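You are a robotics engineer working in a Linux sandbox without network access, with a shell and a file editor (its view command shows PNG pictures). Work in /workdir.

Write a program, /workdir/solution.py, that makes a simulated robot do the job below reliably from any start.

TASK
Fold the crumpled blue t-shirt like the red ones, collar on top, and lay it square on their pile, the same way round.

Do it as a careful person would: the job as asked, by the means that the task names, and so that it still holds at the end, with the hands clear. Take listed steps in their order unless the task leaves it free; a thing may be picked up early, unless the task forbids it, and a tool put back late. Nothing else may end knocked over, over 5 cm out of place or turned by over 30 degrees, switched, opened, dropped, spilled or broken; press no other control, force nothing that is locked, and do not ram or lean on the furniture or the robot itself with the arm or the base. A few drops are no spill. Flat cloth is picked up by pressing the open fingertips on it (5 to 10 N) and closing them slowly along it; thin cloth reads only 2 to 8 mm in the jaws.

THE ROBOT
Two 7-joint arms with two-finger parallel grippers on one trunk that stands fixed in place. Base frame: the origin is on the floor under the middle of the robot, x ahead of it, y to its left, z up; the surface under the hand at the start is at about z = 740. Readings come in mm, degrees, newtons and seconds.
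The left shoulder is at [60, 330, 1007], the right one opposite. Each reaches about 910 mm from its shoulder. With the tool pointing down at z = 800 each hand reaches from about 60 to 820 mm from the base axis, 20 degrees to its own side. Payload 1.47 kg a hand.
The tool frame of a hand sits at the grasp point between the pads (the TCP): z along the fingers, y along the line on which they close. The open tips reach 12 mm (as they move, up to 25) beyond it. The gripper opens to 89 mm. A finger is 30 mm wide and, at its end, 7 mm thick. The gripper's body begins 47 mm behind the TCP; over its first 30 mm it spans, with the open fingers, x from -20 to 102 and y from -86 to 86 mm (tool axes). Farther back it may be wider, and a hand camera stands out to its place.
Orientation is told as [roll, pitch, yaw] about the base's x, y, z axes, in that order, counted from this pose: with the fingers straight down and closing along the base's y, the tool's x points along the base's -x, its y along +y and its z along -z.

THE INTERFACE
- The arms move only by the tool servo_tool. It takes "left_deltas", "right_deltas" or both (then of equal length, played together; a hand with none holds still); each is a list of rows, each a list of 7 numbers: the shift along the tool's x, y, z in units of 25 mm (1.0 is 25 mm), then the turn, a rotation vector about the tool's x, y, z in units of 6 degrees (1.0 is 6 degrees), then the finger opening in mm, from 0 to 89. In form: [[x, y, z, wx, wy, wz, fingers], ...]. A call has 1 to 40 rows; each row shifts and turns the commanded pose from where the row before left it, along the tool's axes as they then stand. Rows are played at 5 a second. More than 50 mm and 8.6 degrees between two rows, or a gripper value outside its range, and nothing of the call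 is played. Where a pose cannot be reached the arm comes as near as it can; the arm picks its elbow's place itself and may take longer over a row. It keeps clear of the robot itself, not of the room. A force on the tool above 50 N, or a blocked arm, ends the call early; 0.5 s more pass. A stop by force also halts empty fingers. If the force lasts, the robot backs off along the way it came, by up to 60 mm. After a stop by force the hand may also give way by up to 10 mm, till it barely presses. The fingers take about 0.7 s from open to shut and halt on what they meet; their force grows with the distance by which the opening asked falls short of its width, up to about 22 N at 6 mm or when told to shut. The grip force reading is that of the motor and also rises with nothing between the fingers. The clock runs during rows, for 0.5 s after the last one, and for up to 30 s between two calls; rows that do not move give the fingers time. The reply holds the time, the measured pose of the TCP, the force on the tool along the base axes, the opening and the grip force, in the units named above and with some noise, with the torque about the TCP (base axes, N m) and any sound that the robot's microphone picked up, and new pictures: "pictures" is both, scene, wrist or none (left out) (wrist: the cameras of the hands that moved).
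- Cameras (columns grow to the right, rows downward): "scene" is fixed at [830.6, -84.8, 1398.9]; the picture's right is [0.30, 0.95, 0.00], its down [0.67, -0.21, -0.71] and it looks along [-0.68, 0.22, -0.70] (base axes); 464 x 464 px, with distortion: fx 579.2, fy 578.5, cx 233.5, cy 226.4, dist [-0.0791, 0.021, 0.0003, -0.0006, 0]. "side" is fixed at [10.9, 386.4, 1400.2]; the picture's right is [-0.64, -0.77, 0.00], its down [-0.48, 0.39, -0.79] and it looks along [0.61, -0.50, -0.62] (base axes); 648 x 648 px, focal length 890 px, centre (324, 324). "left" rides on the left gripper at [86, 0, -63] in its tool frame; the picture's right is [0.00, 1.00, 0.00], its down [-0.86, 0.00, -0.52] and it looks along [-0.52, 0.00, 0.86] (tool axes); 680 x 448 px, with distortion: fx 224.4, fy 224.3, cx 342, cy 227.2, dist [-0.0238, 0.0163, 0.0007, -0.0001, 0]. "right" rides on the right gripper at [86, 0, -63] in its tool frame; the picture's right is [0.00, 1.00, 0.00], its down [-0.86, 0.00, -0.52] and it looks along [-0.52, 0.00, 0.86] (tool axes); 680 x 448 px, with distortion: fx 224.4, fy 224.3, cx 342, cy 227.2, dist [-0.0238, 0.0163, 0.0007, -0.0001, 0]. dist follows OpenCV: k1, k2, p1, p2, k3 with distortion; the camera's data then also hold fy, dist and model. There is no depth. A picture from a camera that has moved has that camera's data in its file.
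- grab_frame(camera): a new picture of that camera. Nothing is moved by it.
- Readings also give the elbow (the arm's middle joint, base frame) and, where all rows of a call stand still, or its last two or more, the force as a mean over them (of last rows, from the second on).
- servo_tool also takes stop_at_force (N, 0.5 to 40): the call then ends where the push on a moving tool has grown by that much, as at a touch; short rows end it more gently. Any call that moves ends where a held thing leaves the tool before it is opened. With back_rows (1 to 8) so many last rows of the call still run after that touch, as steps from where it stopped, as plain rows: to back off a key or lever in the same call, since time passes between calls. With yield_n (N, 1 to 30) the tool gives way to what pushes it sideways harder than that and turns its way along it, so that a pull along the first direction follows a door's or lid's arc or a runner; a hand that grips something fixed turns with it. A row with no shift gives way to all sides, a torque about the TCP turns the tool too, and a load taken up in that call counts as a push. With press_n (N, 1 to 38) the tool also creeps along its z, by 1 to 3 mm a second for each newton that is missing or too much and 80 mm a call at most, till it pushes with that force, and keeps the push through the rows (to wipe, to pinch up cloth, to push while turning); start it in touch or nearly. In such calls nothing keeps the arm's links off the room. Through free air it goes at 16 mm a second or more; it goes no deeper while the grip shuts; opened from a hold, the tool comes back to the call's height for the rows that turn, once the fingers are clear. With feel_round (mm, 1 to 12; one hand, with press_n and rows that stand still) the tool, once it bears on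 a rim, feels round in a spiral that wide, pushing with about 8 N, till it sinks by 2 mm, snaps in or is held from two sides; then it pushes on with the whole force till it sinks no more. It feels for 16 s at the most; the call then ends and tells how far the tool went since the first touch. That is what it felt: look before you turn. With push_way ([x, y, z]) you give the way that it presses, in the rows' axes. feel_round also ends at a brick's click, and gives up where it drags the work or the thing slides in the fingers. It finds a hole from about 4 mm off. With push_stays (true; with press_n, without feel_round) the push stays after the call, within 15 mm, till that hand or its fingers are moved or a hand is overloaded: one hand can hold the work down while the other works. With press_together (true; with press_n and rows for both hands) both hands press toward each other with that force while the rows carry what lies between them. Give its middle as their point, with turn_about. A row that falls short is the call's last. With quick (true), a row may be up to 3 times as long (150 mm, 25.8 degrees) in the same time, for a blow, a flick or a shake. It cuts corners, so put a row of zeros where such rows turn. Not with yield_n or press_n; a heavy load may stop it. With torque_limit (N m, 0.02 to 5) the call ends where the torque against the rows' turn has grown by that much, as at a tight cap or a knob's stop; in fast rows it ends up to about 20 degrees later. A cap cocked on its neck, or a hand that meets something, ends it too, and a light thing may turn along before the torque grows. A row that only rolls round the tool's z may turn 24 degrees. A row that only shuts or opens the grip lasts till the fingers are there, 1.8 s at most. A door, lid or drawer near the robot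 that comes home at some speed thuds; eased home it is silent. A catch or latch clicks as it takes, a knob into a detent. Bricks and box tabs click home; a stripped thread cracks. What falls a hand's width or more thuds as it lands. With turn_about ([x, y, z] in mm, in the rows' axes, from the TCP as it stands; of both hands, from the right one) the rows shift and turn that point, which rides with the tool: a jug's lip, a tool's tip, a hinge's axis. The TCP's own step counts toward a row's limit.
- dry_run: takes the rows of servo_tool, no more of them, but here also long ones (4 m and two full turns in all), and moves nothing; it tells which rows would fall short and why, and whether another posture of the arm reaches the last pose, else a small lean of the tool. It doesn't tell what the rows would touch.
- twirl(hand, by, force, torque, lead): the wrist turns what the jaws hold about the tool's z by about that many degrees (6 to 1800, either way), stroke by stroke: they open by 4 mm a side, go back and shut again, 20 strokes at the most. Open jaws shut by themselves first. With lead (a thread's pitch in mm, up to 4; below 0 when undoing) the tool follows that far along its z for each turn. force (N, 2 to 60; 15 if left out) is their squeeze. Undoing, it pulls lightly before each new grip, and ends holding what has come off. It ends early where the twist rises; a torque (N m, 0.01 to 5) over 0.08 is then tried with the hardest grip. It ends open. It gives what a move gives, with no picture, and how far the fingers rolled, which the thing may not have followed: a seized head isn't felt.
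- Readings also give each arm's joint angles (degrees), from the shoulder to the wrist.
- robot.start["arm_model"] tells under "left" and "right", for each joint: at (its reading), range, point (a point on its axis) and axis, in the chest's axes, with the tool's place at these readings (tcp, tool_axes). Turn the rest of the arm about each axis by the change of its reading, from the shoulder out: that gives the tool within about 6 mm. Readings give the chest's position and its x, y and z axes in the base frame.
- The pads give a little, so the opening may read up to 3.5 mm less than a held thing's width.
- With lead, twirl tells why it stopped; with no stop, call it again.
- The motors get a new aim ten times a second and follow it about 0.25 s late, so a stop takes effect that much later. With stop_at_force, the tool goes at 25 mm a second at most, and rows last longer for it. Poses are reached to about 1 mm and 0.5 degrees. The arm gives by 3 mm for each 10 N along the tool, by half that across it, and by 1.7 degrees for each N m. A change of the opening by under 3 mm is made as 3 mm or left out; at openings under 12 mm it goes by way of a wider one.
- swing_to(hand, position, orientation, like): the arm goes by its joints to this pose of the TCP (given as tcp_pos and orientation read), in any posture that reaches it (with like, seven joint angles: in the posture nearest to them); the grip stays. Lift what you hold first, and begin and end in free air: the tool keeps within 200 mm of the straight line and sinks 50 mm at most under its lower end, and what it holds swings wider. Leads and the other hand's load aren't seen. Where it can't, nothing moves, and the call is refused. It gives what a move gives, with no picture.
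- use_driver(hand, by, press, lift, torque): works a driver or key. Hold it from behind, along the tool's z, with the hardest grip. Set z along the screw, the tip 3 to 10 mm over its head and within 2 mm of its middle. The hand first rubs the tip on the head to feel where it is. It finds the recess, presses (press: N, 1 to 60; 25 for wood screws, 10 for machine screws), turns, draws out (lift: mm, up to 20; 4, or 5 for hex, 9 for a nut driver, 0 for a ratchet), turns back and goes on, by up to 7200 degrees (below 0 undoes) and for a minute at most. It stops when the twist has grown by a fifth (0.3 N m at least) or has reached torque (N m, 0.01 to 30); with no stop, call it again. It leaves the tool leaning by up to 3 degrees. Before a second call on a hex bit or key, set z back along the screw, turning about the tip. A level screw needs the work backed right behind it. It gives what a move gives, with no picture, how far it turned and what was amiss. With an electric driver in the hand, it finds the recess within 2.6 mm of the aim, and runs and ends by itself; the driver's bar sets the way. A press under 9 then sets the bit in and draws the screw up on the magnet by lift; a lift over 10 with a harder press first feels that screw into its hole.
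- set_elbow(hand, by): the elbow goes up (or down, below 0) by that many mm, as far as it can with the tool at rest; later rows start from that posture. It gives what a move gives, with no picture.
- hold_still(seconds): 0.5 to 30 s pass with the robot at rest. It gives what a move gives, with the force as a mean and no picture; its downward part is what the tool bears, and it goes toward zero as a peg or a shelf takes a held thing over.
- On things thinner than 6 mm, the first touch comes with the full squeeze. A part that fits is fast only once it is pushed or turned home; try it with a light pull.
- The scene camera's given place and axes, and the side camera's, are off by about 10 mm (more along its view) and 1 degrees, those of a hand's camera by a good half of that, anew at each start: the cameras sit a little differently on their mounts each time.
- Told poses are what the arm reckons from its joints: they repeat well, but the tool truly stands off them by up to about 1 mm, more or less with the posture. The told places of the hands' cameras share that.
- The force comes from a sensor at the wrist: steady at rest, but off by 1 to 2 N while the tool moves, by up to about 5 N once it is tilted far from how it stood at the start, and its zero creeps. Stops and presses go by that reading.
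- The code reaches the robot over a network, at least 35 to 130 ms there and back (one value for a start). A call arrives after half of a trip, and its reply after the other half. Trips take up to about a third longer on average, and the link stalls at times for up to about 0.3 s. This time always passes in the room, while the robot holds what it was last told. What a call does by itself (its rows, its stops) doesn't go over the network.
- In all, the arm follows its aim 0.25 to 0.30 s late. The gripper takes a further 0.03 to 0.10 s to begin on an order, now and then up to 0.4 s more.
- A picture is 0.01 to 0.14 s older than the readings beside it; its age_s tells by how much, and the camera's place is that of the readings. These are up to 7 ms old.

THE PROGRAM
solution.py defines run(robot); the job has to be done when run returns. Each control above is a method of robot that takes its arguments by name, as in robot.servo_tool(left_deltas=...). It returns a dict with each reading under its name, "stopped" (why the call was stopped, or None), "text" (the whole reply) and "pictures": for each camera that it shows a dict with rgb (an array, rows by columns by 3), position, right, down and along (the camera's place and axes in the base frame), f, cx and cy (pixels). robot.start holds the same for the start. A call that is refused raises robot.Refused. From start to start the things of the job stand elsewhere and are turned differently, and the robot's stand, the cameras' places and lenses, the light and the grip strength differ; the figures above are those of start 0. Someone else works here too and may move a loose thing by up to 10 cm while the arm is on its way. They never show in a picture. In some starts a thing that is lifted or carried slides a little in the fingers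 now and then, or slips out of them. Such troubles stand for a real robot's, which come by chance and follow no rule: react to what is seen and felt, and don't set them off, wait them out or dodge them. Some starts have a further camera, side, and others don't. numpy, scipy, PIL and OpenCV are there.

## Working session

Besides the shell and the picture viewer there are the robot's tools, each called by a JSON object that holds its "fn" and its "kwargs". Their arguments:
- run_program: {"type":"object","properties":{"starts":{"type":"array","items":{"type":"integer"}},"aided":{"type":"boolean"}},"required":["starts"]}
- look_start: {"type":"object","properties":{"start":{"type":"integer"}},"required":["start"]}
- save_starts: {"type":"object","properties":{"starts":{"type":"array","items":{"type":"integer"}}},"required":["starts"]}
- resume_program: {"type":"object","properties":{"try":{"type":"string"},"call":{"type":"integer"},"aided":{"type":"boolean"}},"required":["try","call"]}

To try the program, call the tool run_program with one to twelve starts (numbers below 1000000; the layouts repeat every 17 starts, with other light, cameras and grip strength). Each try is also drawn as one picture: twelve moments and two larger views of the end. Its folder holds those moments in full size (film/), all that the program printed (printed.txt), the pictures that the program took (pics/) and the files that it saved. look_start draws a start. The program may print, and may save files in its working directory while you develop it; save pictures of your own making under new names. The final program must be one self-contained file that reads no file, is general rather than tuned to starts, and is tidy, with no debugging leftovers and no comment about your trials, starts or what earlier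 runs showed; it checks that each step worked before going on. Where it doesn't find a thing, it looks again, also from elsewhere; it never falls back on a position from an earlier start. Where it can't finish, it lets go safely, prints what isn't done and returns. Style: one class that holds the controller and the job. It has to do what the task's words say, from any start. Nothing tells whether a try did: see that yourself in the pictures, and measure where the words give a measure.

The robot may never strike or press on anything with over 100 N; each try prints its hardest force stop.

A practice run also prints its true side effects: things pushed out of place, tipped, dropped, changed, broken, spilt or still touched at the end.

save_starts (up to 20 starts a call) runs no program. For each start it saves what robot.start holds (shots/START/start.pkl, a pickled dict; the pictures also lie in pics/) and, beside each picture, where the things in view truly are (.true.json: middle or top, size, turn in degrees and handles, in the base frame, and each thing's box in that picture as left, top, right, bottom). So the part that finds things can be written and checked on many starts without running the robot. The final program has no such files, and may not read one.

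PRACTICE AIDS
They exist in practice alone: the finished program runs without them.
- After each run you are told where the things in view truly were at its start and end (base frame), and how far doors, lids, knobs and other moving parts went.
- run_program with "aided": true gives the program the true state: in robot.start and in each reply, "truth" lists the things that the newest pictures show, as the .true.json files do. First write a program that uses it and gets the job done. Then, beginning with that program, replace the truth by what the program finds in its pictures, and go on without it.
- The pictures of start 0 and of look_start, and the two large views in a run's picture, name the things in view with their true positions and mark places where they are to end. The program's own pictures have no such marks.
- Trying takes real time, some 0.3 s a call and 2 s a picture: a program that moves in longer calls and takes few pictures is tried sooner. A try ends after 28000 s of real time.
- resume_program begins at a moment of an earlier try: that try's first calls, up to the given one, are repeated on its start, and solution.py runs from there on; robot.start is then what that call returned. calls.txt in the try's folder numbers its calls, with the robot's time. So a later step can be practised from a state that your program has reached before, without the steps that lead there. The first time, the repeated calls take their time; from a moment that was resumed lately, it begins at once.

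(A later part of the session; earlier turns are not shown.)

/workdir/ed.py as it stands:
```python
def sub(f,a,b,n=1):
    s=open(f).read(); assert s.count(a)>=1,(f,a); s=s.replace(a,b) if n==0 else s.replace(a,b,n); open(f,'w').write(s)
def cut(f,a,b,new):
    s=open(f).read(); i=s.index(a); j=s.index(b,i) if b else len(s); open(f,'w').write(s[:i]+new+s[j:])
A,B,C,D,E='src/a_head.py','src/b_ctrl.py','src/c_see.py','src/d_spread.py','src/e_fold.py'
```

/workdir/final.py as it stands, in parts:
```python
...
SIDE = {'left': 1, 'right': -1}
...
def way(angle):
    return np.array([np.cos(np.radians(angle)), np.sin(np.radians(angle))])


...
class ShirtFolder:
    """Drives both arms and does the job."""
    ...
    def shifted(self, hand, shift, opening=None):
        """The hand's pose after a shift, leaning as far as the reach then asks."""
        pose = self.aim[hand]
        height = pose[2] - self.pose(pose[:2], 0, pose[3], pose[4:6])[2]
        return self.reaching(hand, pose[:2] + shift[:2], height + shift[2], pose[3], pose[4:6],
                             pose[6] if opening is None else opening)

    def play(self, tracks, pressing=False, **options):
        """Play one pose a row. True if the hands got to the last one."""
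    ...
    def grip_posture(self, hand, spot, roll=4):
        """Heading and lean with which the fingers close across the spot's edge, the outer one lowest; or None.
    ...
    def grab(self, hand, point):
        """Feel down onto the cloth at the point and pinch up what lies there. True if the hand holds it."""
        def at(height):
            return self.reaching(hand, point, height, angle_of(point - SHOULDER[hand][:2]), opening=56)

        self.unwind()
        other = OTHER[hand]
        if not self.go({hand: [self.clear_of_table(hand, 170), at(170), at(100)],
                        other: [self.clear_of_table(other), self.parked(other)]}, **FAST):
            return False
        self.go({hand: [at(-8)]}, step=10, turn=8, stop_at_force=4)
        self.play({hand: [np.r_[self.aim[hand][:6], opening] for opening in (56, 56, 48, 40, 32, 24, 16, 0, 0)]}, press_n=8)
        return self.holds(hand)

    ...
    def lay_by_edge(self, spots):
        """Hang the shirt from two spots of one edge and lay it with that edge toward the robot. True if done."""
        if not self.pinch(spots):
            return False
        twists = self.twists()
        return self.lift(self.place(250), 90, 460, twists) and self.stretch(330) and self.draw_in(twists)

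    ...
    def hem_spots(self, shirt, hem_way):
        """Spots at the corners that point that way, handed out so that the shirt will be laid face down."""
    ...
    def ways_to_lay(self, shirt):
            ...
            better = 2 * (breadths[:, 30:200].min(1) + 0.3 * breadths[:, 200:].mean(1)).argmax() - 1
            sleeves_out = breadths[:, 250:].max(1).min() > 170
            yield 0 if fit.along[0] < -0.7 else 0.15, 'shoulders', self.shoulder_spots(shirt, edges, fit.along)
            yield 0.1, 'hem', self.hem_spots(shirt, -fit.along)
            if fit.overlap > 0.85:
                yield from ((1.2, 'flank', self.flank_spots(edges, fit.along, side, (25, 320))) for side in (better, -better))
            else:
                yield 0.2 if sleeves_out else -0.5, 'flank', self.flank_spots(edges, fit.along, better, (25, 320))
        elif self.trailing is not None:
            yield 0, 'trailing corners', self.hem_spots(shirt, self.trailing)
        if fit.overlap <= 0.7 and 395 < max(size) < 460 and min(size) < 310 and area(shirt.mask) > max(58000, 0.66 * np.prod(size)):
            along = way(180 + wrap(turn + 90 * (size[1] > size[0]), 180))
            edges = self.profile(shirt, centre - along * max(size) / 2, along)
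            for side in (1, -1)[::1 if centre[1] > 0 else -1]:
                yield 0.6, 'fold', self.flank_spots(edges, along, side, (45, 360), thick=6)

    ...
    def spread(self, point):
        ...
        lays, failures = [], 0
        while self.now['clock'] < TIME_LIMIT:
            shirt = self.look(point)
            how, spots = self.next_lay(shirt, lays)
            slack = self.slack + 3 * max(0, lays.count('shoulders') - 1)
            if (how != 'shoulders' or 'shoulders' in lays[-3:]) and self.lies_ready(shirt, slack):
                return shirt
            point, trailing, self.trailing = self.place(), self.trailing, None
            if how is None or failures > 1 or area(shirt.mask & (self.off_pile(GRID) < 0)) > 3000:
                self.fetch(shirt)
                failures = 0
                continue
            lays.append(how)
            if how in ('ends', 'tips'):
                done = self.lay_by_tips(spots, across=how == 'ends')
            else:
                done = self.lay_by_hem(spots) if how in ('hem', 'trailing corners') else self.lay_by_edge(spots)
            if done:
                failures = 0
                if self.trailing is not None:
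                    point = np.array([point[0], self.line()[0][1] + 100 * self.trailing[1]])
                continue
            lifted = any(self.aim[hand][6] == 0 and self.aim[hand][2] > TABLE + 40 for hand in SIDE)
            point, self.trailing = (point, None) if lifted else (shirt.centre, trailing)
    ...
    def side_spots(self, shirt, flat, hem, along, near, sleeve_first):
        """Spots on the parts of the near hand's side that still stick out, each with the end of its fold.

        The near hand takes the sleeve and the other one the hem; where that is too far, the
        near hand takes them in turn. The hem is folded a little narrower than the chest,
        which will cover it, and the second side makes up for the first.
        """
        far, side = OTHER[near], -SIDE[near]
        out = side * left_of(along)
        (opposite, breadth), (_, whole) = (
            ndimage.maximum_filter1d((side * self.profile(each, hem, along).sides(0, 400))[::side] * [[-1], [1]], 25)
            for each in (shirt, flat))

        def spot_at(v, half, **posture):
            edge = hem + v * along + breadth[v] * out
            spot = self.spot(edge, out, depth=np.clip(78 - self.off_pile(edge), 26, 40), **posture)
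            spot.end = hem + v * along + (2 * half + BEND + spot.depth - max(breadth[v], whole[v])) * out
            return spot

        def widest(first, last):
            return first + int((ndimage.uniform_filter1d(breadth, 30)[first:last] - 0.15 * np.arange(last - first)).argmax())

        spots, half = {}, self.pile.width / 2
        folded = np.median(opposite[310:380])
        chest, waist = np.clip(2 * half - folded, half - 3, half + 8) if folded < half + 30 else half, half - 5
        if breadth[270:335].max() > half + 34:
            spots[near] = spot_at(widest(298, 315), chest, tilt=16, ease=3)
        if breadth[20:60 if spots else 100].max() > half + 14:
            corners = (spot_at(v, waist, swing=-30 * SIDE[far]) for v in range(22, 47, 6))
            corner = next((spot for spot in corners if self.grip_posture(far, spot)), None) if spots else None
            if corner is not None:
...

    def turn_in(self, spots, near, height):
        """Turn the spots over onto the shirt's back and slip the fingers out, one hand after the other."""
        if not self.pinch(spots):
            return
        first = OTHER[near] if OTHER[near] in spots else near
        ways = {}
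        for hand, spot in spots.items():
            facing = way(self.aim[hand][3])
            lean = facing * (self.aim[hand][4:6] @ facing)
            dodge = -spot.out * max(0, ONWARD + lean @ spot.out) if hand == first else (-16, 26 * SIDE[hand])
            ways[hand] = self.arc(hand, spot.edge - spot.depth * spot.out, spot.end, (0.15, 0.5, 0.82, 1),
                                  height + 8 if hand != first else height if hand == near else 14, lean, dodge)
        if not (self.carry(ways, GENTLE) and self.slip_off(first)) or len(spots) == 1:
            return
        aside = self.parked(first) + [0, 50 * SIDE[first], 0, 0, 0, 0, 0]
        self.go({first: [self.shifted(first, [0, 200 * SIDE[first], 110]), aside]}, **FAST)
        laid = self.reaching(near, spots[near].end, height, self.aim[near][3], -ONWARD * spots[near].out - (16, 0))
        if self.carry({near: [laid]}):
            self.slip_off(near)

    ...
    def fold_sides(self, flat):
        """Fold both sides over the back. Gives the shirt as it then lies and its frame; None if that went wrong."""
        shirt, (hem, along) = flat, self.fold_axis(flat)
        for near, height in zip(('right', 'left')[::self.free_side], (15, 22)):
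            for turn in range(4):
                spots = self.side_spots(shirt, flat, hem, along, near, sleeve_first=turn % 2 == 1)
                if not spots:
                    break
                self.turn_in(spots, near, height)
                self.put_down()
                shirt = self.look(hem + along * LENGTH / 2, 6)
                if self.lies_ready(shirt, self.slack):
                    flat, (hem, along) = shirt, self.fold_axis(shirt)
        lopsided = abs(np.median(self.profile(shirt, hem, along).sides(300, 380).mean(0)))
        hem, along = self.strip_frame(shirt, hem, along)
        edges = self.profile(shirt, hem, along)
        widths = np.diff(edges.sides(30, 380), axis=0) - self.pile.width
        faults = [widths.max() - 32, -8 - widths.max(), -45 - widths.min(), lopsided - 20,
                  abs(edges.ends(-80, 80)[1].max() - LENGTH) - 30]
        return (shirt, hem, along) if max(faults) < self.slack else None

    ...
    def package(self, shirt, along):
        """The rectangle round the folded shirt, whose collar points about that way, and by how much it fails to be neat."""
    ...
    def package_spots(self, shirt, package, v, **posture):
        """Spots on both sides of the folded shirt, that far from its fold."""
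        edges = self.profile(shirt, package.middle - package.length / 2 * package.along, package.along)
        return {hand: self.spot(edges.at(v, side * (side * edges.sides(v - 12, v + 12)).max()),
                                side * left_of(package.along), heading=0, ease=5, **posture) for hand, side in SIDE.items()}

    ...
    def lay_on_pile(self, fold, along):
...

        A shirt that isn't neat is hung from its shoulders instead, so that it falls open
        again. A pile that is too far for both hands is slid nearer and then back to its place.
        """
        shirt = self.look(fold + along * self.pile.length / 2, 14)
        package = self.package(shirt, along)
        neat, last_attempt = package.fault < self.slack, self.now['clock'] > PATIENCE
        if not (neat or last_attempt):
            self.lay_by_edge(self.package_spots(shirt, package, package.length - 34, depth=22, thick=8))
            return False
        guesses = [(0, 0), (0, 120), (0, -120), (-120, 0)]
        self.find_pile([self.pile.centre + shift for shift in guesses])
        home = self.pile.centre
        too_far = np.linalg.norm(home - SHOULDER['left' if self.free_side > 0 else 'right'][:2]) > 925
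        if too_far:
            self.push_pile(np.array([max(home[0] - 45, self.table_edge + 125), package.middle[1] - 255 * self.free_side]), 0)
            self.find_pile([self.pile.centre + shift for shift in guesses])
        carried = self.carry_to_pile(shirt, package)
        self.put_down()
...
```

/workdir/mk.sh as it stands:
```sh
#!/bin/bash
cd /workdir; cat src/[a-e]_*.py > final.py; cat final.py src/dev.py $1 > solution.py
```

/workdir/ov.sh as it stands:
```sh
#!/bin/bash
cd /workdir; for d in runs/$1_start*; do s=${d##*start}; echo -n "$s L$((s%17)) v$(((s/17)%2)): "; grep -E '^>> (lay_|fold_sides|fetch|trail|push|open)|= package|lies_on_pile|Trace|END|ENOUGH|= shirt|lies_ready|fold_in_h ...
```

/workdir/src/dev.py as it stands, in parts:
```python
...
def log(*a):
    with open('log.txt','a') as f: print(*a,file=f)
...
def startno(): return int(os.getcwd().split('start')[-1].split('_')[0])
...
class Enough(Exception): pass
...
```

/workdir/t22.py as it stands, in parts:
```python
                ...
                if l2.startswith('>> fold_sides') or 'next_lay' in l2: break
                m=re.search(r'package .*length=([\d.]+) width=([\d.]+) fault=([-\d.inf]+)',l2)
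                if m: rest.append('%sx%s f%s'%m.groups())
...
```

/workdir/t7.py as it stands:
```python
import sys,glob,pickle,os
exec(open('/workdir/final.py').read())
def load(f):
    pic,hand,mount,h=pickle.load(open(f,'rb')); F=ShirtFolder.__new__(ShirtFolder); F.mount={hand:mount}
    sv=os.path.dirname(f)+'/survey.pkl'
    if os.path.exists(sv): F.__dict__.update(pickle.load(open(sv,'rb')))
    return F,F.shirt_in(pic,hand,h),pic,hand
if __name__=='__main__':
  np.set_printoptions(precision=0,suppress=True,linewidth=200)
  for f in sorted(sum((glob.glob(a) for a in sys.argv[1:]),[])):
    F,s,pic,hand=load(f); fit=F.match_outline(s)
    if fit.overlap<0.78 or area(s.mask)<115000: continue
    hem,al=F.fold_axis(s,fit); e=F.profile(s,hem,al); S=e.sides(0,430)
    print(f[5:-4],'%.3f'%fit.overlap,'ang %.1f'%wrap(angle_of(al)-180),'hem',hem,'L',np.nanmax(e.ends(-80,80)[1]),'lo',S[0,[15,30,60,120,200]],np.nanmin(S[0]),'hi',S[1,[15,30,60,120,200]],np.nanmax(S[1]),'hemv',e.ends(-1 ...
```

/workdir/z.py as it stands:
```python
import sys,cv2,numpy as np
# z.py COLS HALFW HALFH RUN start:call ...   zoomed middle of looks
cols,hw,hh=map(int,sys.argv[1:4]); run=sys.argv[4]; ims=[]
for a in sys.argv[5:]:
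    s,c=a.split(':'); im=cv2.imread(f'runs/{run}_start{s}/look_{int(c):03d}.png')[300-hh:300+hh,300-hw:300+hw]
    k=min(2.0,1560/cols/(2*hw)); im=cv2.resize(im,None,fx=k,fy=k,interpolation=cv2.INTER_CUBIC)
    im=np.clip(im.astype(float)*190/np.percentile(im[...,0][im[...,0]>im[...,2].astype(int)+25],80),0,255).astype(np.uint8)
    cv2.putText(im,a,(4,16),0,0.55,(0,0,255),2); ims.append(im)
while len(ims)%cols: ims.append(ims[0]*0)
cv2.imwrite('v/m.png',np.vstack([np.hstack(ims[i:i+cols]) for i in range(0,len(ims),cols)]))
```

View /workdir/v/m.png

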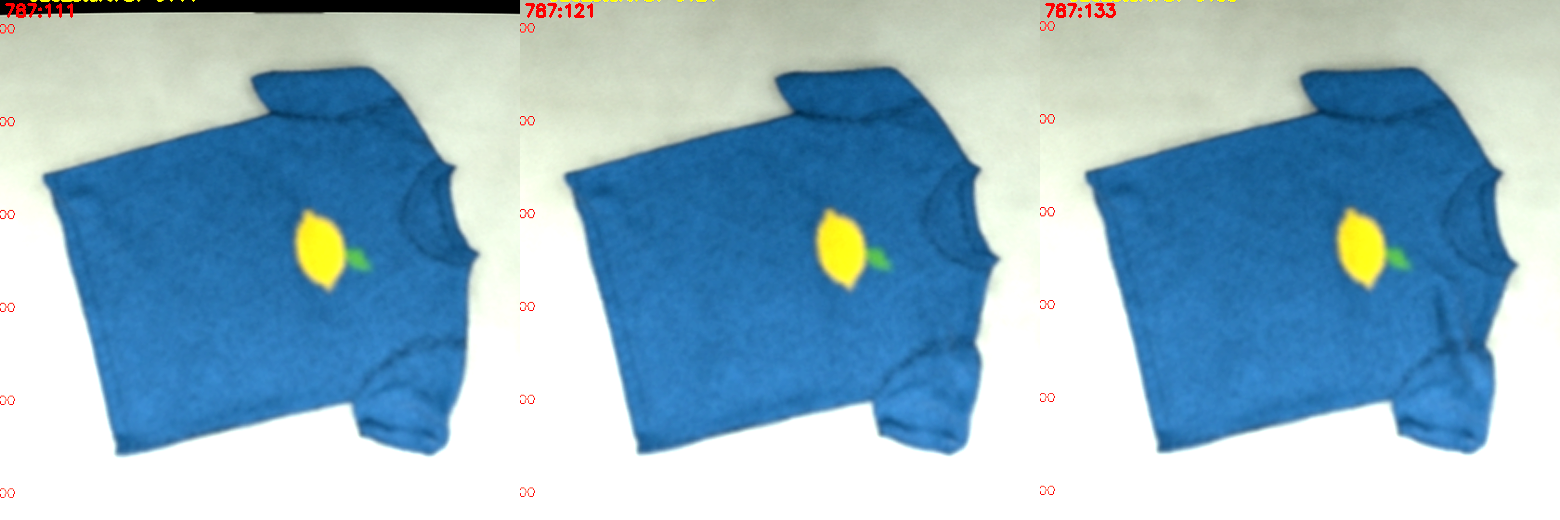

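```bash
cd /workdir; awk '/= shirt 119/,/= shirt 130/' runs/023_start802/log.txt | cut -c1-420; awk '/= shirt 112/,/= shirt 125/' runs/023_start801/log.txt | cut -c1-220; python3 z.py 4 280 280 023 802:121 802:130 801:116 801:125
```

```text
  = shirt 119 (centre=498,-810 face_up=True whole=True) area 54796.0
   TRUTH [[580, -674, 783], [568, -782, 794], [472, -765, 788], [517, -731, 786], [614, -752, 783]] 0.28 821.0 [[395, -822, 797], [593, -836, 803], [610, -653, 788], [412, -646, 793]]
120 t=283.3 re=2165 n7 l 400,136,1026 o-0,-0,180 F-0,0,-0 w88.8| r 422,-805,1184 o-0,17,-180 F-0,-0,-1 w88.8| 
  J grab_frame 121 23,-16,6,124,2,73,28 | -35,29,-44,51,37,100,-65
  = print_in None
  = shirt 121 (centre=509,-737 face_up=True whole=True) area 49096.0
   TRUTH [[580, -674, 783], [568, -782, 794], [472, -765, 788], [517, -731, 786], [614, -752, 783]] 0.28 821.0 [[395, -822, 797], [593, -836, 803], [610, -653, 788], [412, -646, 793]]
  = match_outline (overlap=0.343 hem=292,-737 along=1,0)
  = next_lay [None None]
  = match_outline (overlap=0.343 hem=292,-737 along=1,0)
  = lies_ready False
>> fetch [] 
122 t=286.4 re=2170 n5 l 401,134,1025 o-0,0,180 F-0,0,-0 w88.8| r 604,-795,864 o-0,4,140 F0,-0,-1 w55.9| 
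123 t=289.7 re=2206 n11 r 604,-795,808 o0,3,140 F1,-0,0 w55.9| stopped in row 7 (right hand): the force
124 t=292.6 re=2310 n9 r 606,-797,811 o0,3,140 F0,-1,1 w20.4| stopped in row 6 (right hand): the force on the tool passed its limit at 50 N (the readings are from after the stop); the commanded pose is now the measured one
>> trail [right] 
125 t=294.6 re=2348 n3 l 400,134,1025 o-0,0,180 F0,-0,0 w88.8| 
126 t=297.2 re=2388 n9 l 401,134,1025 o0,-0,-180 F-0,-0,0 w88.8| r 599,-792,1185 o1,29,140 F0,-0,-1 w2.9| 
127 t=303.1 re=2452 n26 r 392,-236,788 o0,0,-164 F-0,-0,-1 w2.4| 
128 t=304.6 re=2467 n4 r 392,-236,858 o0,0,-164 F-0,-0,-1 w39.6| 
129 t=306.1 re=2474 n4 l 401,134,1025 o-0,0,-180 F1,0,0 w88.8| r 521,-236,1187 o0,14,180 F1,-1,-2 w88.3| 
  J grab_frame 130 23,-16,6,124,2,72,28 | 48,-11,-30,94,-10,82,18
  = print_in (centre=454,-721 angle=88.4 area=3.39e+03)
  = shirt 130 (centre=536,-254 face_up=False whole=True) area 46632.0
  = shirt 112 (centre=353,-392 face_up=True whole=True) area 50224.0
   TRUTH [[448, -328, 788], [440, -397, 791], [388, -370, 795], [400, -380, 786], [480, -345, 783]] 0.27 822.0 [[268, -253, 791], [267, -431, 797], [469, -441, 789], [463, -252, 788]]
113 t=269.4 re=2000 n5 l 401,400,1025 o0,0,-180 F0,0,0 w88.8| r 400,-337,1025 o0,-0,-180 F-0,0,0 w88.8| 
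  J swing_to 114 -12,-25,0,132,0,74,-12 | 1,-27,-2,133,-1,74,-0
115 t=272.2 re=2003 n3 l 400,402,1024 o0,-0,-180 F0,0,-1 w88.8| r 299,-390,1188 o-0,14,180 F0,-0,-0 w88.8| 
  J grab_frame 116 -12,-26,0,132,0,74,-12 | -2,-51,-7,123,-4,93,-7
  = print_in None
  = shirt 116 (centre=368,-343 face_up=True whole=True) area 46780.0
   TRUTH [[448, -328, 788], [440, -397, 791], [388, -370, 795], [400, -380, 786], [480, -345, 783]] 0.27 822.0 [[268, -253, 791], [267, -431, 797], [469, -441, 789], [463, -252, 788]]
  = match_outline (overlap=0.324 hem=152,-343 along=1,0)
  = next_lay [None None]
  = match_outline (overlap=0.324 hem=152,-343 along=1,0)
  = lies_ready False
>> fetch [] 
117 t=274.2 re=2007 n5 l 399,403,1024 o0,0,-180 F0,0,0 w88.8| r 443,-397,866 o0,-0,170 F0,-0,1 w55.6| 
118 t=277.4 re=2031 n11 r 444,-396,811 o0,-0,170 F-0,-0,3 w56.0| stopped in row 7 (right hand): the force
119 t=285.6 re=2221 n9 r 446,-396,812 o-0,0,170 F-0,-1,9 w7.2| 
>> trail [right] 
120 t=287.6 re=2252 n3 l 399,403,1024 o0,0,-180 F0,0,0 w88.8| 
121 t=289.9 re=2303 n9 l 401,402,1025 o0,0,-180 F0,0,0 w88.8| r 445,-396,1181 o0,0,170 F0,-0,-1 w6.4| 
122 t=296.1 re=2392 n24 r 325,33,789 o-0,0,-126 F-0,0,1 w6.4| 
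123 t=297.5 re=2411 n4 r 325,33,860 o-0,0,-126 F-0,0,0 w40.4| 
124 t=299.9 re=2422 n5 l 455,32,1188 o0,14,-180 F1,0,0 w88.8| r 400,-336,1024 o0,-0,-180 F-0,0,0 w88.8| 
  J grab_frame 125 1,-3,39,86,-7,85,40 | 2,-27,-3,133,-1,74,0
  = print_in (centre=316,-338 angle=-86.3 area=3.16e+03)
  = shirt 125 (centre=427,1.08 face_up=False whole=True) area 42340.0
```

View /workdir/v/m.png

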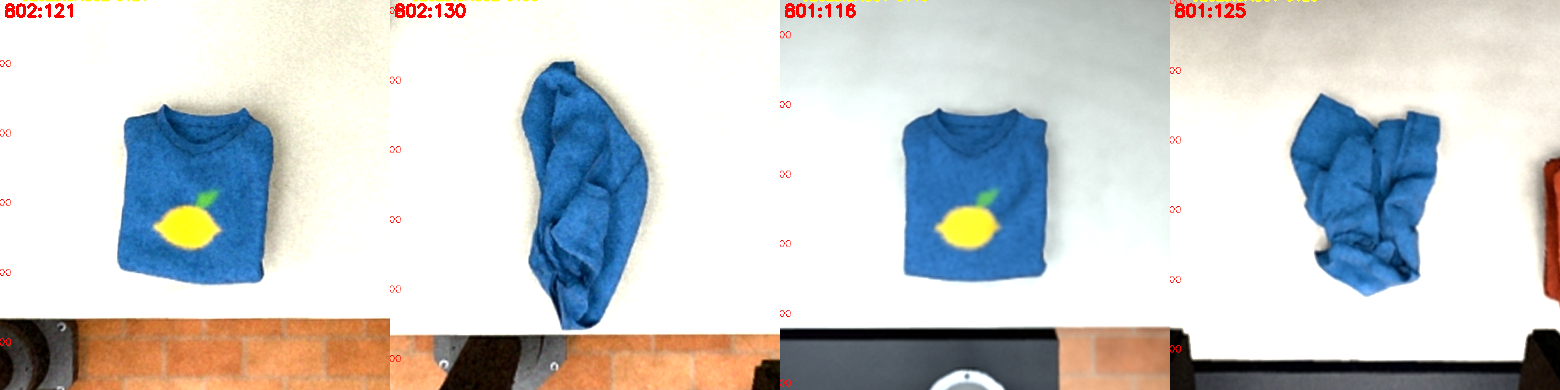

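```bash
cd /workdir; mkdir -p old; cp -r src old/src023b; cat > e16.py <<'EOF'
from ed import *
# grab: rise with the fingers' arc
sub(B,"""        self.play({hand: [np.r_[self.aim[hand][:6], opening] for opening in (56, 56, 48, 40, 32, 24, 16, 0, 0)]}, press_n=8)
""","""        rows = ((56, 0), (56, 0), (48, 1), (40, 1.8), (32, 2.2), (24, 2.8), (16, 3.5), (0, 4), (0, 4))
        self.play({hand: [self.shifted(hand, [0, 0, rise], opening) for opening, rise in rows]}, press_n=6)
""")
# recovery
sub(D,"""        elif self.trailing is not None:
            yield 0, 'trailing corners', self.hem_spots(shirt, self.trailing)
""","""        if fit.overlap <= 0.76 and self.trailing is not None:
            yield -0.6 if fit.overlap > 0.7 else 0, 'trailing corners', self.hem_spots(shirt, self.trailing)
""")
sub(D,"if how is None or failures > 1 or","if how is None or failures > 2 or")
sub(D,"""            lays.append(how)
""","""            lays.append(how)
            for spot in spots.values():
                spot.depth, spot.ease = spot.depth + 6 * failures, spot.ease / (1 + failures)
""")
sub(E,"""            self.lay_by_edge(self.package_spots(shirt, package, package.length - 34, depth=22, thick=8))
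            return False
""","""            if self.lay_by_edge(self.package_spots(shirt, package, package.length - 34, depth=22, thick=8)):
                self.trailing = way(0)
            return False
""")
cut(E,"        spots, half = {}, self.pile.width / 2","    def turn_in",'''        half = self.pile.width / 2
        folded = np.median(opposite[200:380])
        chest, waist = np.clip(2 * half - folded, half - 7, half + 8) if folded < half + 30 else half, half - 5
        sleeve_out = breadth[270:335].max() > half + 34
        hem_out = breadth[20:60 if sleeve_out else 100].max() > half + 14
        if sleeve_out and hem_out:
            for corner in (spot_at(v, waist, swing=-30 * SIDE[far]) for v in range(22, 47, 6)):
                if self.grip_posture(far, corner):
                    return {near: spot_at(widest(298, 315), chest, tilt=16, ease=3), far: corner}
        if sleeve_out and (sleeve_first or not hem_out):
            return {near: spot_at(widest(298, 315), chest - 7, tilt=16, ease=3)}
        return {near: spot_at(widest(40, 100), waist - 10, ease=2)} if hem_out else {}

''')
sub(E,"""        near hand takes them in turn. The hem is folded a little narrower than the chest,
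        which will cover it, and the second side makes up for the first.""","""        near hand takes them in turn, and farther in, since the middle then lags. The hem is folded
        a little narrower than the chest, which will cover it, and the second side makes up for the first.""")
sub(E,"faults = [widths.max() - 32, -8 - widths.max(), -45 - widths.min(), lopsided - 20,","faults = [widths.max() - 45, -20 - widths.max(), -55 - widths.min(), lopsided - 20,")
EOF
python3 e16.py; ./mk.sh; grep -h "pile_in (" runs/023_*/log.txt | sed -E 's/.*length=/ /' | sort | uniq | head -40 | tr '\n' ' '; python3 mock.py 0 3 5 9 11 14 16
```

```text
 212 width=174)  214 width=176)  216 width=176)  216 width=177)  216 width=178)  218 width=178) 0 136 ['fold_in_half:right twist-150', 'turn_in:right lean>50'] {'lay_by_tips': 59, 'lay_by_hem': 51, 'carry_to_pile': 59}
3 161 ['after lay_by_edge:left twist140', 'fold_in_half:left twist140', 'fold_in_half:left twist150', 'lay_by_edge:left lean>50', 'lay_by_edge:left twist140'] {'lay_by_tips': 4, 'turn_in': 46, 'after turn_in': 38, 'carry_to_pile': 59}
5 141 ['after lay_by_edge:right twist-150', 'fold_in_half:right twist-150', 'fold_in_half:right twist-160', 'lay_by_edge:right twist-150'] {'lay_by_tips': 58, 'lay_by_hem': 51, 'after turn_in': 65, 'carry_to_pile': 59}
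9 143 ['after lay_by_edge:right twist-150', 'fold_in_half:right twist-150', 'fold_in_half:right twist-160', 'lay_by_edge:right lean>50', 'lay_by_edge:right twist-150'] {'lay_by_tips': 53, 'lay_by_hem': 26, 'turn_in': 48, 'after turn_in': 42, 'carry_to_pile': 59}
11 135 ['fold_in_half:left twist140', 'fold_in_half:right twist-150', 'lay_by_edge:left lean>50', 'lay_by_edge:right lean>50', 'turn_in:left lean>50', 'turn_in:right lean>50'] {'lay_by_tips': 42, 'turn_in': 42, 'carry_to_pile': 59}
14 137 ['after carry_to_pile:left lean>50', 'carry_to_pile:left lean>50', 'fold_in_half:left twist140', 'fold_in_half:right twist-150'] {'lay_by_tips': 52, 'lay_by_hem': 37, 'carry_to_pile': 59}
16 137 ['fold_in_half:left twist140', 'fold_in_half:right twist-150'] {'lay_by_tips': 50, 'lay_by_hem': 51, 'carry_to_pile': 49}
```

```bash
cd /workdir; cat > v1.py <<'EOF'
LIMIT=420
_pk=ShirtFolder.package; _fs=ShirtFolder.fold_sides
def pk(F,*a):
    r=_pk(F,*a)
    if F.slack==0: r.fault=99
    return r
def fs(F,*a):
    if F.slack>0: log('READY2',F.now['clock']); raise Enough()
    return _fs(F,*a)
if startno()>0: ShirtFolder.package=pk; ShirtFolder.fold_sides=fs
def after(F):
    log('END',F.robot.moved['clock'])
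EOF
./mk.sh v1.py; python3 mock.py 0; rm -rf old/src024; cp -r src old/src024
```

```text
0 136 ['fold_in_half:right twist-150', 'turn_in:right lean>50'] {'lay_by_tips': 59, 'lay_by_hem': 51, 'carry_to_pile': 59}
```

{"fn": "run_program", "kwargs": {"starts": [817,819,821,823,824,825,827,829,830,832,842,844], "aided": true}}

```text
start 817: the program ran to its end; ended at 366 s after 138 calls; force stops 0; side effects: none; picture: runs/024_start817/film.png
truly, at the start (base frame, mm): blue t-shirt middle [622.0, 49.0, 766.0], its own corners (two of the hem, then the upper outer ends) [[637.0, 37.0, 741.0], [624.0, 102.0, 741.0], [616.0, 143.0, 745.0], [660.0, -43.0, 741.0]], the middle of its top edge [660.0, 157.0, 741.0], 24% lying open; folded red t-shirt middle [525.0, -344.0, 771.0], turned -89.0 degrees; folded red t-shirt middle [535.0, -340.0, 750.0], turned -91.0 degrees
truly, at the end (base frame, mm): blue t-shirt middle [575.0, 36.0, 744.0], its own corners (two of the hem, then the upper outer ends) [[801.0, 199.0, 746.0], [797.0, -113.0, 742.0], [456.0, -159.0, 741.0], [489.0, 229.0, 741.0]], the middle of its top edge [379.0, 31.0, 742.0], 95% lying open; folded red t-shirt middle [525.0, -344.0, 771.0], turned -89.0 degrees; folded red t-shirt middle [535.0, -340.0, 750.0], turned -91.0 degrees

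start 819: the program ran to its end; ended at 422 s after 158 calls; force stops 0; side effects: none; picture: runs/024_start819/film.png
truly, at the start (base frame, mm): blue t-shirt middle [608.0, -337.0, 766.0], its own corners (two of the hem, then the upper outer ends) [[626.0, -342.0, 741.0], [590.0, -286.0, 741.0], [566.0, -252.0, 745.0], [678.0, -407.0, 741.0]], the middle of its top edge [602.0, -222.0, 741.0], 24% lying open; folded red t-shirt middle [525.0, -744.0, 771.0], turned -89.0 degrees; folded red t-shirt middle [535.0, -740.0, 750.0], turned -91.0 degrees
truly, at the end (base frame, mm): blue t-shirt middle [566.0, -217.0, 745.0], its own corners (two of the hem, then the upper outer ends) [[404.0, -402.0, 744.0], [605.0, -446.0, 742.0], [820.0, -192.0, 748.0], [419.0, -39.0, 755.0]], the middle of its top edge [618.0, -33.0, 742.0], 87% lying open; wicker wash basket middle [860.0, 230.0, 785.0], turned -82.0 degrees

start 821: the program ran to its end; ended at 416 s after 163 calls; force stops 0; side effects: none; picture: runs/024_start821/film.png
truly, at the start (base frame, mm): blue t-shirt middle [405.0, 158.0, 766.0], its own corners (two of the hem, then the upper outer ends) [[419.0, 145.0, 741.0], [411.0, 211.0, 741.0], [405.0, 252.0, 745.0], [436.0, 64.0, 741.0]], the middle of its top edge [450.0, 263.0, 741.0], 24% lying open; folded red t-shirt middle [425.0, -245.0, 771.0], turned -89.0 degrees; folded red t-shirt middle [435.0, -240.0, 750.0], turned -91.0 degrees
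truly, at the end (base frame, mm): blue t-shirt middle [489.0, 135.0, 744.0], its own corners (two of the hem, then the upper outer ends) [[713.0, 278.0, 742.0], [708.0, -19.0, 745.0], [348.0, -2.0, 741.0], [357.0, 332.0, 744.0]], the middle of its top edge [301.0, 130.0, 742.0], 90% lying open; folded red t-shirt middle [425.0, -245.0, 771.0], turned -89.0 degrees; folded red t-shirt middle [435.0, -240.0, 750.0], turned -91.0 degrees

start 823: the program ran to its end; ended at 320 s after 122 calls; force stops 0; side effects: none; picture: runs/024_start823/film.png
truly, at the start (base frame, mm): blue t-shirt middle [545.0, 34.0, 766.0], its own corners (two of the hem, then the upper outer ends) [[562.0, 25.0, 741.0], [538.0, 87.0, 741.0], [523.0, 126.0, 745.0], [597.0, -50.0, 741.0]], the middle of its top edge [565.0, 147.0, 741.0], 24% lying open; folded red t-shirt middle [475.0, -394.0, 771.0], turned -89.0 degrees; folded red t-shirt middle [485.0, -390.0, 750.0], turned -91.0 degrees
truly, at the end (base frame, mm): blue t-shirt middle [526.0, -6.0, 744.0], its own corners (two of the hem, then the upper outer ends) [[758.0, 144.0, 742.0], [742.0, -139.0, 742.0], [415.0, -171.0, 741.0], [417.0, 226.0, 742.0]], the middle of its top edge [331.0, -10.0, 742.0], 95% lying open

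start 824: the program ran to its end; ended at 282 s after 110 calls; force stops 0; side effects: none; picture: runs/024_start824/film.png
truly, at the start (base frame, mm): blue t-shirt middle [571.0, 84.0, 766.0], its own corners (two of the hem, then the upper outer ends) [[587.0, 73.0, 741.0], [568.0, 137.0, 741.0], [555.0, 177.0, 745.0], [617.0, -4.0, 741.0]], the middle of its top edge [599.0, 195.0, 741.0], 24% lying open; folded red t-shirt middle [475.0, -245.0, 771.0], turned -89.0 degrees; folded red t-shirt middle [485.0, -241.0, 750.0], turned -91.0 degrees
truly, at the end (base frame, mm): blue t-shirt middle [531.0, 145.0, 745.0], its own corners (two of the hem, then the upper outer ends) [[757.0, 283.0, 745.0], [745.0, 3.0, 742.0], [459.0, -56.0, 748.0], [430.0, 290.0, 741.0]], the middle of its top edge [340.0, 136.0, 742.0], 90% lying open; folded red t-shirt middle [475.0, -245.0, 771.0], turned -89.0 degrees; folded red t-shirt middle [485.0, -241.0, 750.0], turned -91.0 degrees

start 825: the program ran to its end; ended at 339 s after 138 calls; force stops 0; side effects: none; picture: runs/024_start825/film.png
truly, at the start (base frame, mm): blue t-shirt middle [572.0, 182.0, 766.0], its own corners (two of the hem, then the upper outer ends) [[589.0, 173.0, 741.0], [563.0, 235.0, 741.0], [546.0, 273.0, 745.0], [628.0, 100.0, 741.0]], the middle of its top edge [587.0, 296.0, 741.0], 24% lying open; folded red t-shirt middle [525.0, -145.0, 771.0], turned -89.0 degrees; folded red t-shirt middle [535.0, -141.0, 750.0], turned -91.0 degrees
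truly, at the end (base frame, mm): blue t-shirt middle [578.0, 237.0, 744.0], its own corners (two of the hem, then the upper outer ends) [[809.0, 384.0, 745.0], [789.0, 104.0, 742.0], [486.0, 58.0, 741.0], [471.0, 403.0, 741.0]], the middle of its top edge [387.0, 236.0, 742.0], 89% lying open; folded red t-shirt middle [525.0, -145.0, 771.0], turned -89.0 degrees; folded red t-shirt middle [535.0, -141.0, 750.0], turned -91.0 degrees

start 827: the program ran to its end; ended at 340 s after 133 calls; force stops 0; side effects: none; picture: runs/024_start827/film.png
truly, at the start (base frame, mm): blue t-shirt middle [597.0, -15.0, 766.0], its own corners (two of the hem, then the upper outer ends) [[612.0, -26.0, 741.0], [595.0, 38.0, 741.0], [583.0, 79.0, 745.0], [641.0, -104.0, 741.0]], the middle of its top edge [627.0, 96.0, 741.0], 24% lying open; folded red t-shirt middle [575.0, -394.0, 771.0], turned -89.0 degrees; folded red t-shirt middle [585.0, -390.0, 750.0], turned -91.0 degrees
truly, at the end (base frame, mm): blue t-shirt middle [604.0, -13.0, 744.0], its own corners (two of the hem, then the upper outer ends) [[821.0, 147.0, 742.0], [834.0, -139.0, 742.0], [465.0, -171.0, 743.0], [469.0, 168.0, 748.0]], the middle of its top edge [420.0, -20.0, 742.0], 89% lying open

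start 829: the program ran to its end; ended at 415 s after 165 calls; force stops 0; side effects: none; picture: runs/024_start829/film.png
truly, at the start (base frame, mm): blue t-shirt middle [513.0, 89.0, 766.0], its own corners (two of the hem, then the upper outer ends) [[530.0, 83.0, 741.0], [495.0, 140.0, 741.0], [473.0, 175.0, 745.0], [580.0, 17.0, 741.0]], the middle of its top edge [510.0, 204.0, 741.0], 24% lying open; folded red t-shirt middle [425.0, -245.0, 771.0], turned -89.0 degrees; folded red t-shirt middle [435.0, -240.0, 750.0], turned -91.0 degrees
truly, at the end (base frame, mm): blue t-shirt middle [514.0, 137.0, 745.0], its own corners (two of the hem, then the upper outer ends) [[739.0, 286.0, 744.0], [736.0, -10.0, 748.0], [439.0, -73.0, 741.0], [408.0, 376.0, 748.0]], the middle of its top edge [320.0, 132.0, 742.0], 93% lying open; folded red t-shirt middle [425.0, -245.0, 771.0], turned -89.0 degrees; folded red t-shirt middle [435.0, -240.0, 750.0], turned -91.0 degrees

start 830: the program ran to its end; ended at 422 s after 161 calls; force stops 0; side effects: none; picture: runs/024_start830/film.png
truly, at the start (base frame, mm): blue t-shirt middle [604.0, -123.0, 766.0], its own corners (two of the hem, then the upper outer ends) [[623.0, -127.0, 741.0], [581.0, -74.0, 741.0], [555.0, -42.0, 745.0], [680.0, -186.0, 741.0]], the middle of its top edge [588.0, -9.0, 741.0], 24% lying open; folded red t-shirt middle [525.0, -444.0, 771.0], turned -89.0 degrees; folded red t-shirt middle [535.0, -440.0, 750.0], turned -91.0 degrees
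truly, at the end (base frame, mm): blue t-shirt middle [564.0, 23.0, 746.0], its own corners (two of the hem, then the upper outer ends) [[770.0, 141.0, 742.0], [779.0, -130.0, 750.0], [418.0, -143.0, 741.0], [488.0, 227.0, 741.0]], the middle of its top edge [373.0, 34.0, 742.0], 87% lying open; folded red t-shirt middle [525.0, -444.0, 771.0], turned -89.0 degrees; folded red t-shirt middle [535.0, -440.0, 750.0], turned -91.0 degrees

start 832: the program ran to its end; ended at 370 s after 140 calls; force stops 0; side effects: none; picture: runs/024_start832/film.png
truly, at the start (base frame, mm): blue t-shirt middle [457.0, -44.0, 766.0], its own corners (two of the hem, then the upper outer ends) [[474.0, -53.0, 741.0], [450.0, 9.0, 741.0], [434.0, 48.0, 745.0], [510.0, -128.0, 741.0]], the middle of its top edge [476.0, 69.0, 741.0], 24% lying open; folded red t-shirt middle [375.0, -395.0, 771.0], turned -89.0 degrees; folded red t-shirt middle [385.0, -391.0, 750.0], turned -91.0 degrees
truly, at the end (base frame, mm): blue t-shirt middle [520.0, -2.0, 744.0], its own corners (two of the hem, then the upper outer ends) [[744.0, 134.0, 742.0], [742.0, -155.0, 753.0], [432.0, -219.0, 741.0], [436.0, 232.0, 748.0]], the middle of its top edge [321.0, 2.0, 742.0], 94% lying open

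start 842: the program ran to its end; ended at 417 s after 158 calls; force stops 0; side effects: none; picture: runs/024_start842/film.png
truly, at the start (base frame, mm): blue t-shirt middle [572.0, 182.0, 766.0], its own corners (two of the hem, then the upper outer ends) [[589.0, 173.0, 741.0], [563.0, 235.0, 741.0], [546.0, 273.0, 745.0], [628.0, 100.0, 741.0]], the middle of its top edge [587.0, 296.0, 741.0], 24% lying open; folded red t-shirt middle [525.0, -145.0, 771.0], turned -89.0 degrees; folded red t-shirt middle [535.0, -141.0, 750.0], turned -91.0 degrees
truly, at the end (base frame, mm): blue t-shirt middle [564.0, 226.0, 744.0], its own corners (two of the hem, then the upper outer ends) [[795.0, 381.0, 747.0], [785.0, 67.0, 742.0], [438.0, 62.0, 741.0], [461.0, 395.0, 741.0]], the middle of its top edge [371.0, 224.0, 742.0], 93% lying open; folded red t-shirt middle [525.0, -145.0, 771.0], turned -89.0 degrees; folded red t-shirt middle [535.0, -141.0, 750.0], turned -91.0 degrees

start 844: the program ran to its end; ended at 421 s after 159 calls; force stops 0; side effects: none; picture: runs/024_start844/film.png
truly, at the start (base frame, mm): blue t-shirt middle [597.0, -15.0, 766.0], its own corners (two of the hem, then the upper outer ends) [[612.0, -26.0, 741.0], [595.0, 38.0, 741.0], [583.0, 79.0, 745.0], [641.0, -104.0, 741.0]], the middle of its top edge [627.0, 96.0, 741.0], 24% lying open; folded red t-shirt middle [575.0, -394.0, 771.0], turned -89.0 degrees; folded red t-shirt middle [585.0, -390.0, 750.0], turned -91.0 degrees
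truly, at the end (base frame, mm): blue t-shirt middle [658.0, 20.0, 744.0], its own corners (two of the hem, then the upper outer ends) [[457.0, -152.0, 742.0], [421.0, 143.0, 752.0], [731.0, 172.0, 741.0], [760.0, -140.0, 741.0]], the middle of its top edge [856.0, 34.0, 742.0], 92% lying open
```

```bash
cd /workdir; ./ov.sh 024; python3 t16.py 024 2>&1 | cut -c1-200
```

```text
817 L1 v0: 4 ends L 15 trailing corners L 25 shoulders L 36 hem READY FOLD_SIDES 49 63 HALF LAY_ON_PILE 77 [223x200 f0.754] L 90 trailing corners L 101 flank L 112 hem L 124 shoulders L 138 shoulders READY ENOUGH 
819 L3 v0: 4 ends L 15 trailing corners L 28 shoulders L 40 hem READY FOLD_SIDES 49 58 71 HALF LAY_ON_PILE 85 [224x192 f0.922] L 95 trailing corners L 106 ends L 117 flank L 120 shoulders L 133 hem L 145 flank L 157 shoulders L ENOUGH 
821 L5 v0: 6 ends L 17 trailing corners L 29 shoulders L 42 hem READY FOLD_SIDES 56 66 74 HALF LAY_ON_PILE 86 [223x203 f0.708] L 97 trailing corners L 110 shoulders L 124 hem L 135 shoulders L 149 hem L 163 shoulders READY ENOUGH 
823 L7 v0: 4 ends L 13 trailing corners L 24 shoulders L 39 hem READY FOLD_SIDES 52 64 HALF LAY_ON_PILE 77 [221x184 f-9.99] L 86 trailing corners L 98 hem L 110 shoulders L 122 shoulders READY ENOUGH 
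824 L8 v0: 4 ends L 15 trailing corners L 26 shoulders L 40 hem READY FOLD_SIDES 51 60 68 HALF LAY_ON_PILE 78 [222x192 f-8] L 87 trailing corners L 99 shoulders L 110 hem READY ENOUGH 
825 L9 v0: 4 ends L 14 trailing corners L 26 shoulders L 39 hem READY FOLD_SIDES 50 61 71 HALF LAY_ON_PILE 83 [232x202 f-5] L 92 trailing corners L 104 shoulders L 115 hem L 127 shoulders L 138 hem READY ENOUGH 
827 L11 v0: 4 ends L 13 trailing corners L 25 shoulders L 36 hem READY FOLD_SIDES 46 54 68 77 HALF LAY_ON_PILE 88 [226x182 f-10] L 100 trailing corners L 111 shoulders L 123 hem L 133 shoulders READY ENOUGH 
829 L13 v0: 6 ends L 17 trailing corners L 28 shoulders L 43 hem L 55 shoulders READY FOLD_SIDES 70 87 HALF LAY_ON_PILE 99 [228x172 f-1.63] L 114 trailing corners L 126 shoulders L 140 hem L 153 shoulders L 165 hem READY ENOUGH 
830 L14 v0: 4 ends L 14 trailing corners L 25 shoulders L 38 hem L 50 shoulders L 64 hem READY FOLD_SIDES 78 95 HALF LAY_ON_PILE 110 [222x180 f-10] L 123 trailing corners L 137 fold L 148 hem L 160 shoulders L ENOUGH 
832 L16 v0: 4 ends L 13 trailing corners L 26 shoulders L 39 hem READY FOLD_SIDES !S51 !S52 56 70 HALF LAY_ON_PILE 84 [228x174 f-7.73] L 95 trailing corners L 105 flank L 118 hem L 129 shoulders L 140 shoulders READY ENOUGH 
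842 L9 v1: 6 ends L 17 trailing corners L 28 shoulders L 41 hem L 44 shoulders L 55 hem READY FOLD_SIDES 67 78 89 HALF LAY_ON_PILE 100 [213x179 f-5.86] L 112 trailing corners L 124 hem L 137 shoulders L 147 shoulders L 158 hem READY ENOUGH 
844 L11 v1: 4 ends L 14 trailing corners L 27 shoulders L 40 hem READY FOLD_SIDES 54 69 77 HALF LAY_ON_PILE 89 [224x174 f-8] L 101 ends L 112 tips L 124 flank L 136 flank L 147 tips L ENOUGH 
817 hem [801.  55.] ang 4.0
    36 R [151. 155. 158. 158. 201. 178.] L [159. 155. 158. 158. 213. 169.] collar -1 []
    49 R [ 81.  82.  88.  88.  87. 110.] L [163. 157. 158. 158. 211. 165.] collar 1 [('r', 298, 200, 20), ('l', 21, 156, 55)]
    63 R [ 81.  82.  86.  88.  87. 110.] L [75. 77. 80. 81. 84. 89.] collar -1 [('l', 297, -211, -6), ('r', 40, -161, -48)]
819 hem [ 797. -252.] ang -0.3
    40 R [157. 155. 157. 158. 218. 186.] L [154. 154. 156. 159. 211. 174.] collar -4 []
    49 R [ 83.  89.  93. 106. 196. 154.] L [154. 154. 156. 158. 209. 172.] collar -3 [('r', 39, 157, 34)]
    58 R [83. 87. 93. 98. 92. 86.] L [154. 154. 156. 157. 209. 172.] collar -4 [('r', 297, 197, -11)]
    71 R [85. 87. 95. 98. 92. 85.] L [78. 72. 72. 75. 75. 79.] collar -5 [('l', 306, -216, 4), ('r', 22, -153, -56)]
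821 hem [736. 149.] ang 2.4
    42 R [157. 159. 156. 155. 201. 188.] L [156. 156. 157. 158. 214. 186.] collar 1 []
    56 R [81. 83. 84. 87. 87. 88.] L [156. 156. 155. 158. 212. 184.] collar 1 [('r', 297, 202, 20), ('l', 21, 160, 52)]
    66 R [81. 83. 84. 87. 87. 82.] L [ 94.  96.  99. 128. 208. 132.] collar -1 [('l', 40, -156, -35)]
    74 R [81. 83. 84. 87. 87. 82.] L [96. 96. 95. 96. 92. 89.] collar -4 [('l', 298, -208, 5)]
823 hem [749.  12.] ang 2.4
    39 R [156. 158. 156. 154. 224. 184.] L [155. 155. 156. 153. 216. 174.] collar -5 []
    52 R [80. 84. 85. 84. 88. 89.] L [155. 155. 156. 151. 216. 169.] collar 1 [('r', 314, 238, -15), ('l', 21, 158, 55)]
    64 R [80. 84. 85. 86. 88. 87.] L [73. 75. 84. 93. 89. 90.] collar 0 [('l', 297, -218, -4), ('r', 22, -158, -54)]
824 hem [758. 145.] ang 0.5
    40 R [157. 157. 157. 158. 211. 191.] L [155. 150. 156. 159. 200. 183.] collar -1 []
    51 R [90. 82. 86. 88. 87. 89.] L [157. 152. 156. 159. 198. 181.] collar 1 [('r', 297, 211, 11), ('l', 21, 157, 54)]
    60 R [90. 81. 87. 88. 87. 87.] L [ 83.  84.  92. 127. 189. 136.] collar -1 [('l', 40, -156, -37)]
    68 R [92. 81. 87. 88. 87. 87.] L [83. 84. 90. 93. 88. 86.] collar -1 [('l', 297, -190, -11)]
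825 hem [795. 267.] ang 5.0
    39 R [160. 159. 157. 158. 195. 182.] L [158. 157. 157. 158. 211. 169.] collar -1 []
    50 R [76. 77. 81. 80. 83. 85.] L [160. 157. 155. 156. 209. 162.] collar 1 [('r', 314, 200, 22), ('l', 21, 161, 51)]
    61 R [76. 77. 81. 82. 83. 83.] L [ 96.  95.  99. 130. 195. 127.] collar -2 [('l', 39, -158, -34)]
    71 R [80. 81. 83. 84. 85. 83.] L [96. 97. 95. 98. 93. 91.] collar -2 [('l', 298, -197, -7)]
827 hem [859.  18.] ang 3.0
    36 R [156. 156. 156. 156. 207. 182.] L [153. 155. 155. 159. 204. 180.] collar 0 []
    46 R [ 64.  68.  74. 104. 189. 163.] L [151. 151. 153. 157. 200. 182.] collar 6 [('r', 40, 157, 33)]
    54 R [66. 70. 75. 78. 77. 85.] L [151. 151. 153. 155. 200. 182.] collar 6 [('r', 298, 190, -1)]
    68 R [64. 68. 74. 78. 75. 85.] L [ 77.  84.  97. 125. 195. 172.] collar 5 [('l', 39, -152, -35)]
    77 R [64. 68. 74. 78. 75. 85.] L [75. 83. 95. 95. 92. 92.] collar 5 [('l', 298, -195, -18)]
829 hem [719. 141.] ang -0.5
    55 R [157. 158. 156. 157. 178. 196.] L [148. 155. 157. 158. 185. 187.] collar -4 []
    70 R [83. 86. 86. 89. 88. 94.] L [146. 153. 157. 158. 183. 185.] collar -3 [('r', 314, 188, 34), ('l', 22, 160, 53)]
    87 R [89. 90. 92. 93. 90. 92.] L [73. 67. 69. 72. 77. 79.] collar -1 [('l', 314, -192, -29), ('r', 40, -152, -57)]
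830 hem [801.  12.] ang 1.0
    64 R [148. 153. 156. 155. 222. 178.] L [155. 156. 155. 156. 189. 175.] collar -5 []
    78 R [ 92.  91.  98.  99. 101. 102.] L [151. 152. 151. 150. 182. 161.] collar 6 [('r', 311, 235, -12), ('l', 22, 152, 61)]
    95 R [ 90.  91.  98. 101. 101. 102.] L [65. 66. 71. 72. 74. 77.] collar 7 [('l', 298, -181, -18), ('r', 21, -150, -57)]
832 hem [735.  11.] ang 2.5
    39 R [156. 156. 155. 155. 225. 180.] L [154. 153. 155. 158. 209. 184.] collar 2 []
    56 R [83. 90. 91. 87. 89. 92.] L [150. 149. 149. 152. 201. 160.] collar 12 [('r', 314, 239, -20), ('l', 21, 157, 50)]
    70 R [81. 88. 91. 87. 89. 88.] L [64. 67. 77. 80. 85. 88.] collar 9 [('l', 297, -202, -4), ('r', 21, -150, -53)]
842 hem [794. 246.] ang 3.0
    55 R [158. 158. 156. 156. 181. 179.] L [154. 156. 157. 160. 215. 181.] collar 1 []
    67 R [92. 92. 92. 88. 84. 83.] L [152. 152. 153. 156. 212. 178.] collar 2 [('r', 298, 182, 37), ('l', 22, 159, 49)]
    78 R [90. 90. 90. 88. 82. 81.] L [ 86.  84.  85. 126. 195. 126.] collar -2 [('l', 40, -151, -33)]
    89 R [90. 90. 90. 86. 84. 81.] L [86. 84. 87. 85. 81. 80.] collar -1 [('l', 298, -195, 4)]
844 hem [836.  11.] ang 1.9
    40 R [156. 158. 156. 156. 214. 188.] L [150. 153. 155. 156. 199. 169.] collar -4 []
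    54 R [93. 84. 86. 85. 88. 96.] L [152. 155. 155. 156. 197. 161.] collar -1 [('r', 298, 215, 3), ('l', 45, 159, 50)]
    69 R [95. 88. 90. 89. 90. 96.] L [ 84. 103.  67.  70.  73.  77.] collar -2 [('l', 298, -199, -15), ('r', 45, -155, -54)]
    77 R [91. 84. 86. 87. 88. 94.] L [70. 67. 69. 74. 77. 79.] collar -3 [('l', 39, -111, -36)]
```

```bash
cd /workdir; python3 z.py 4 150 150 024 817:77 819:85 821:86 823:77 824:78 825:83 827:88 829:99 830:110 832:84 842:100 844:89
```

```text
(no output)
```

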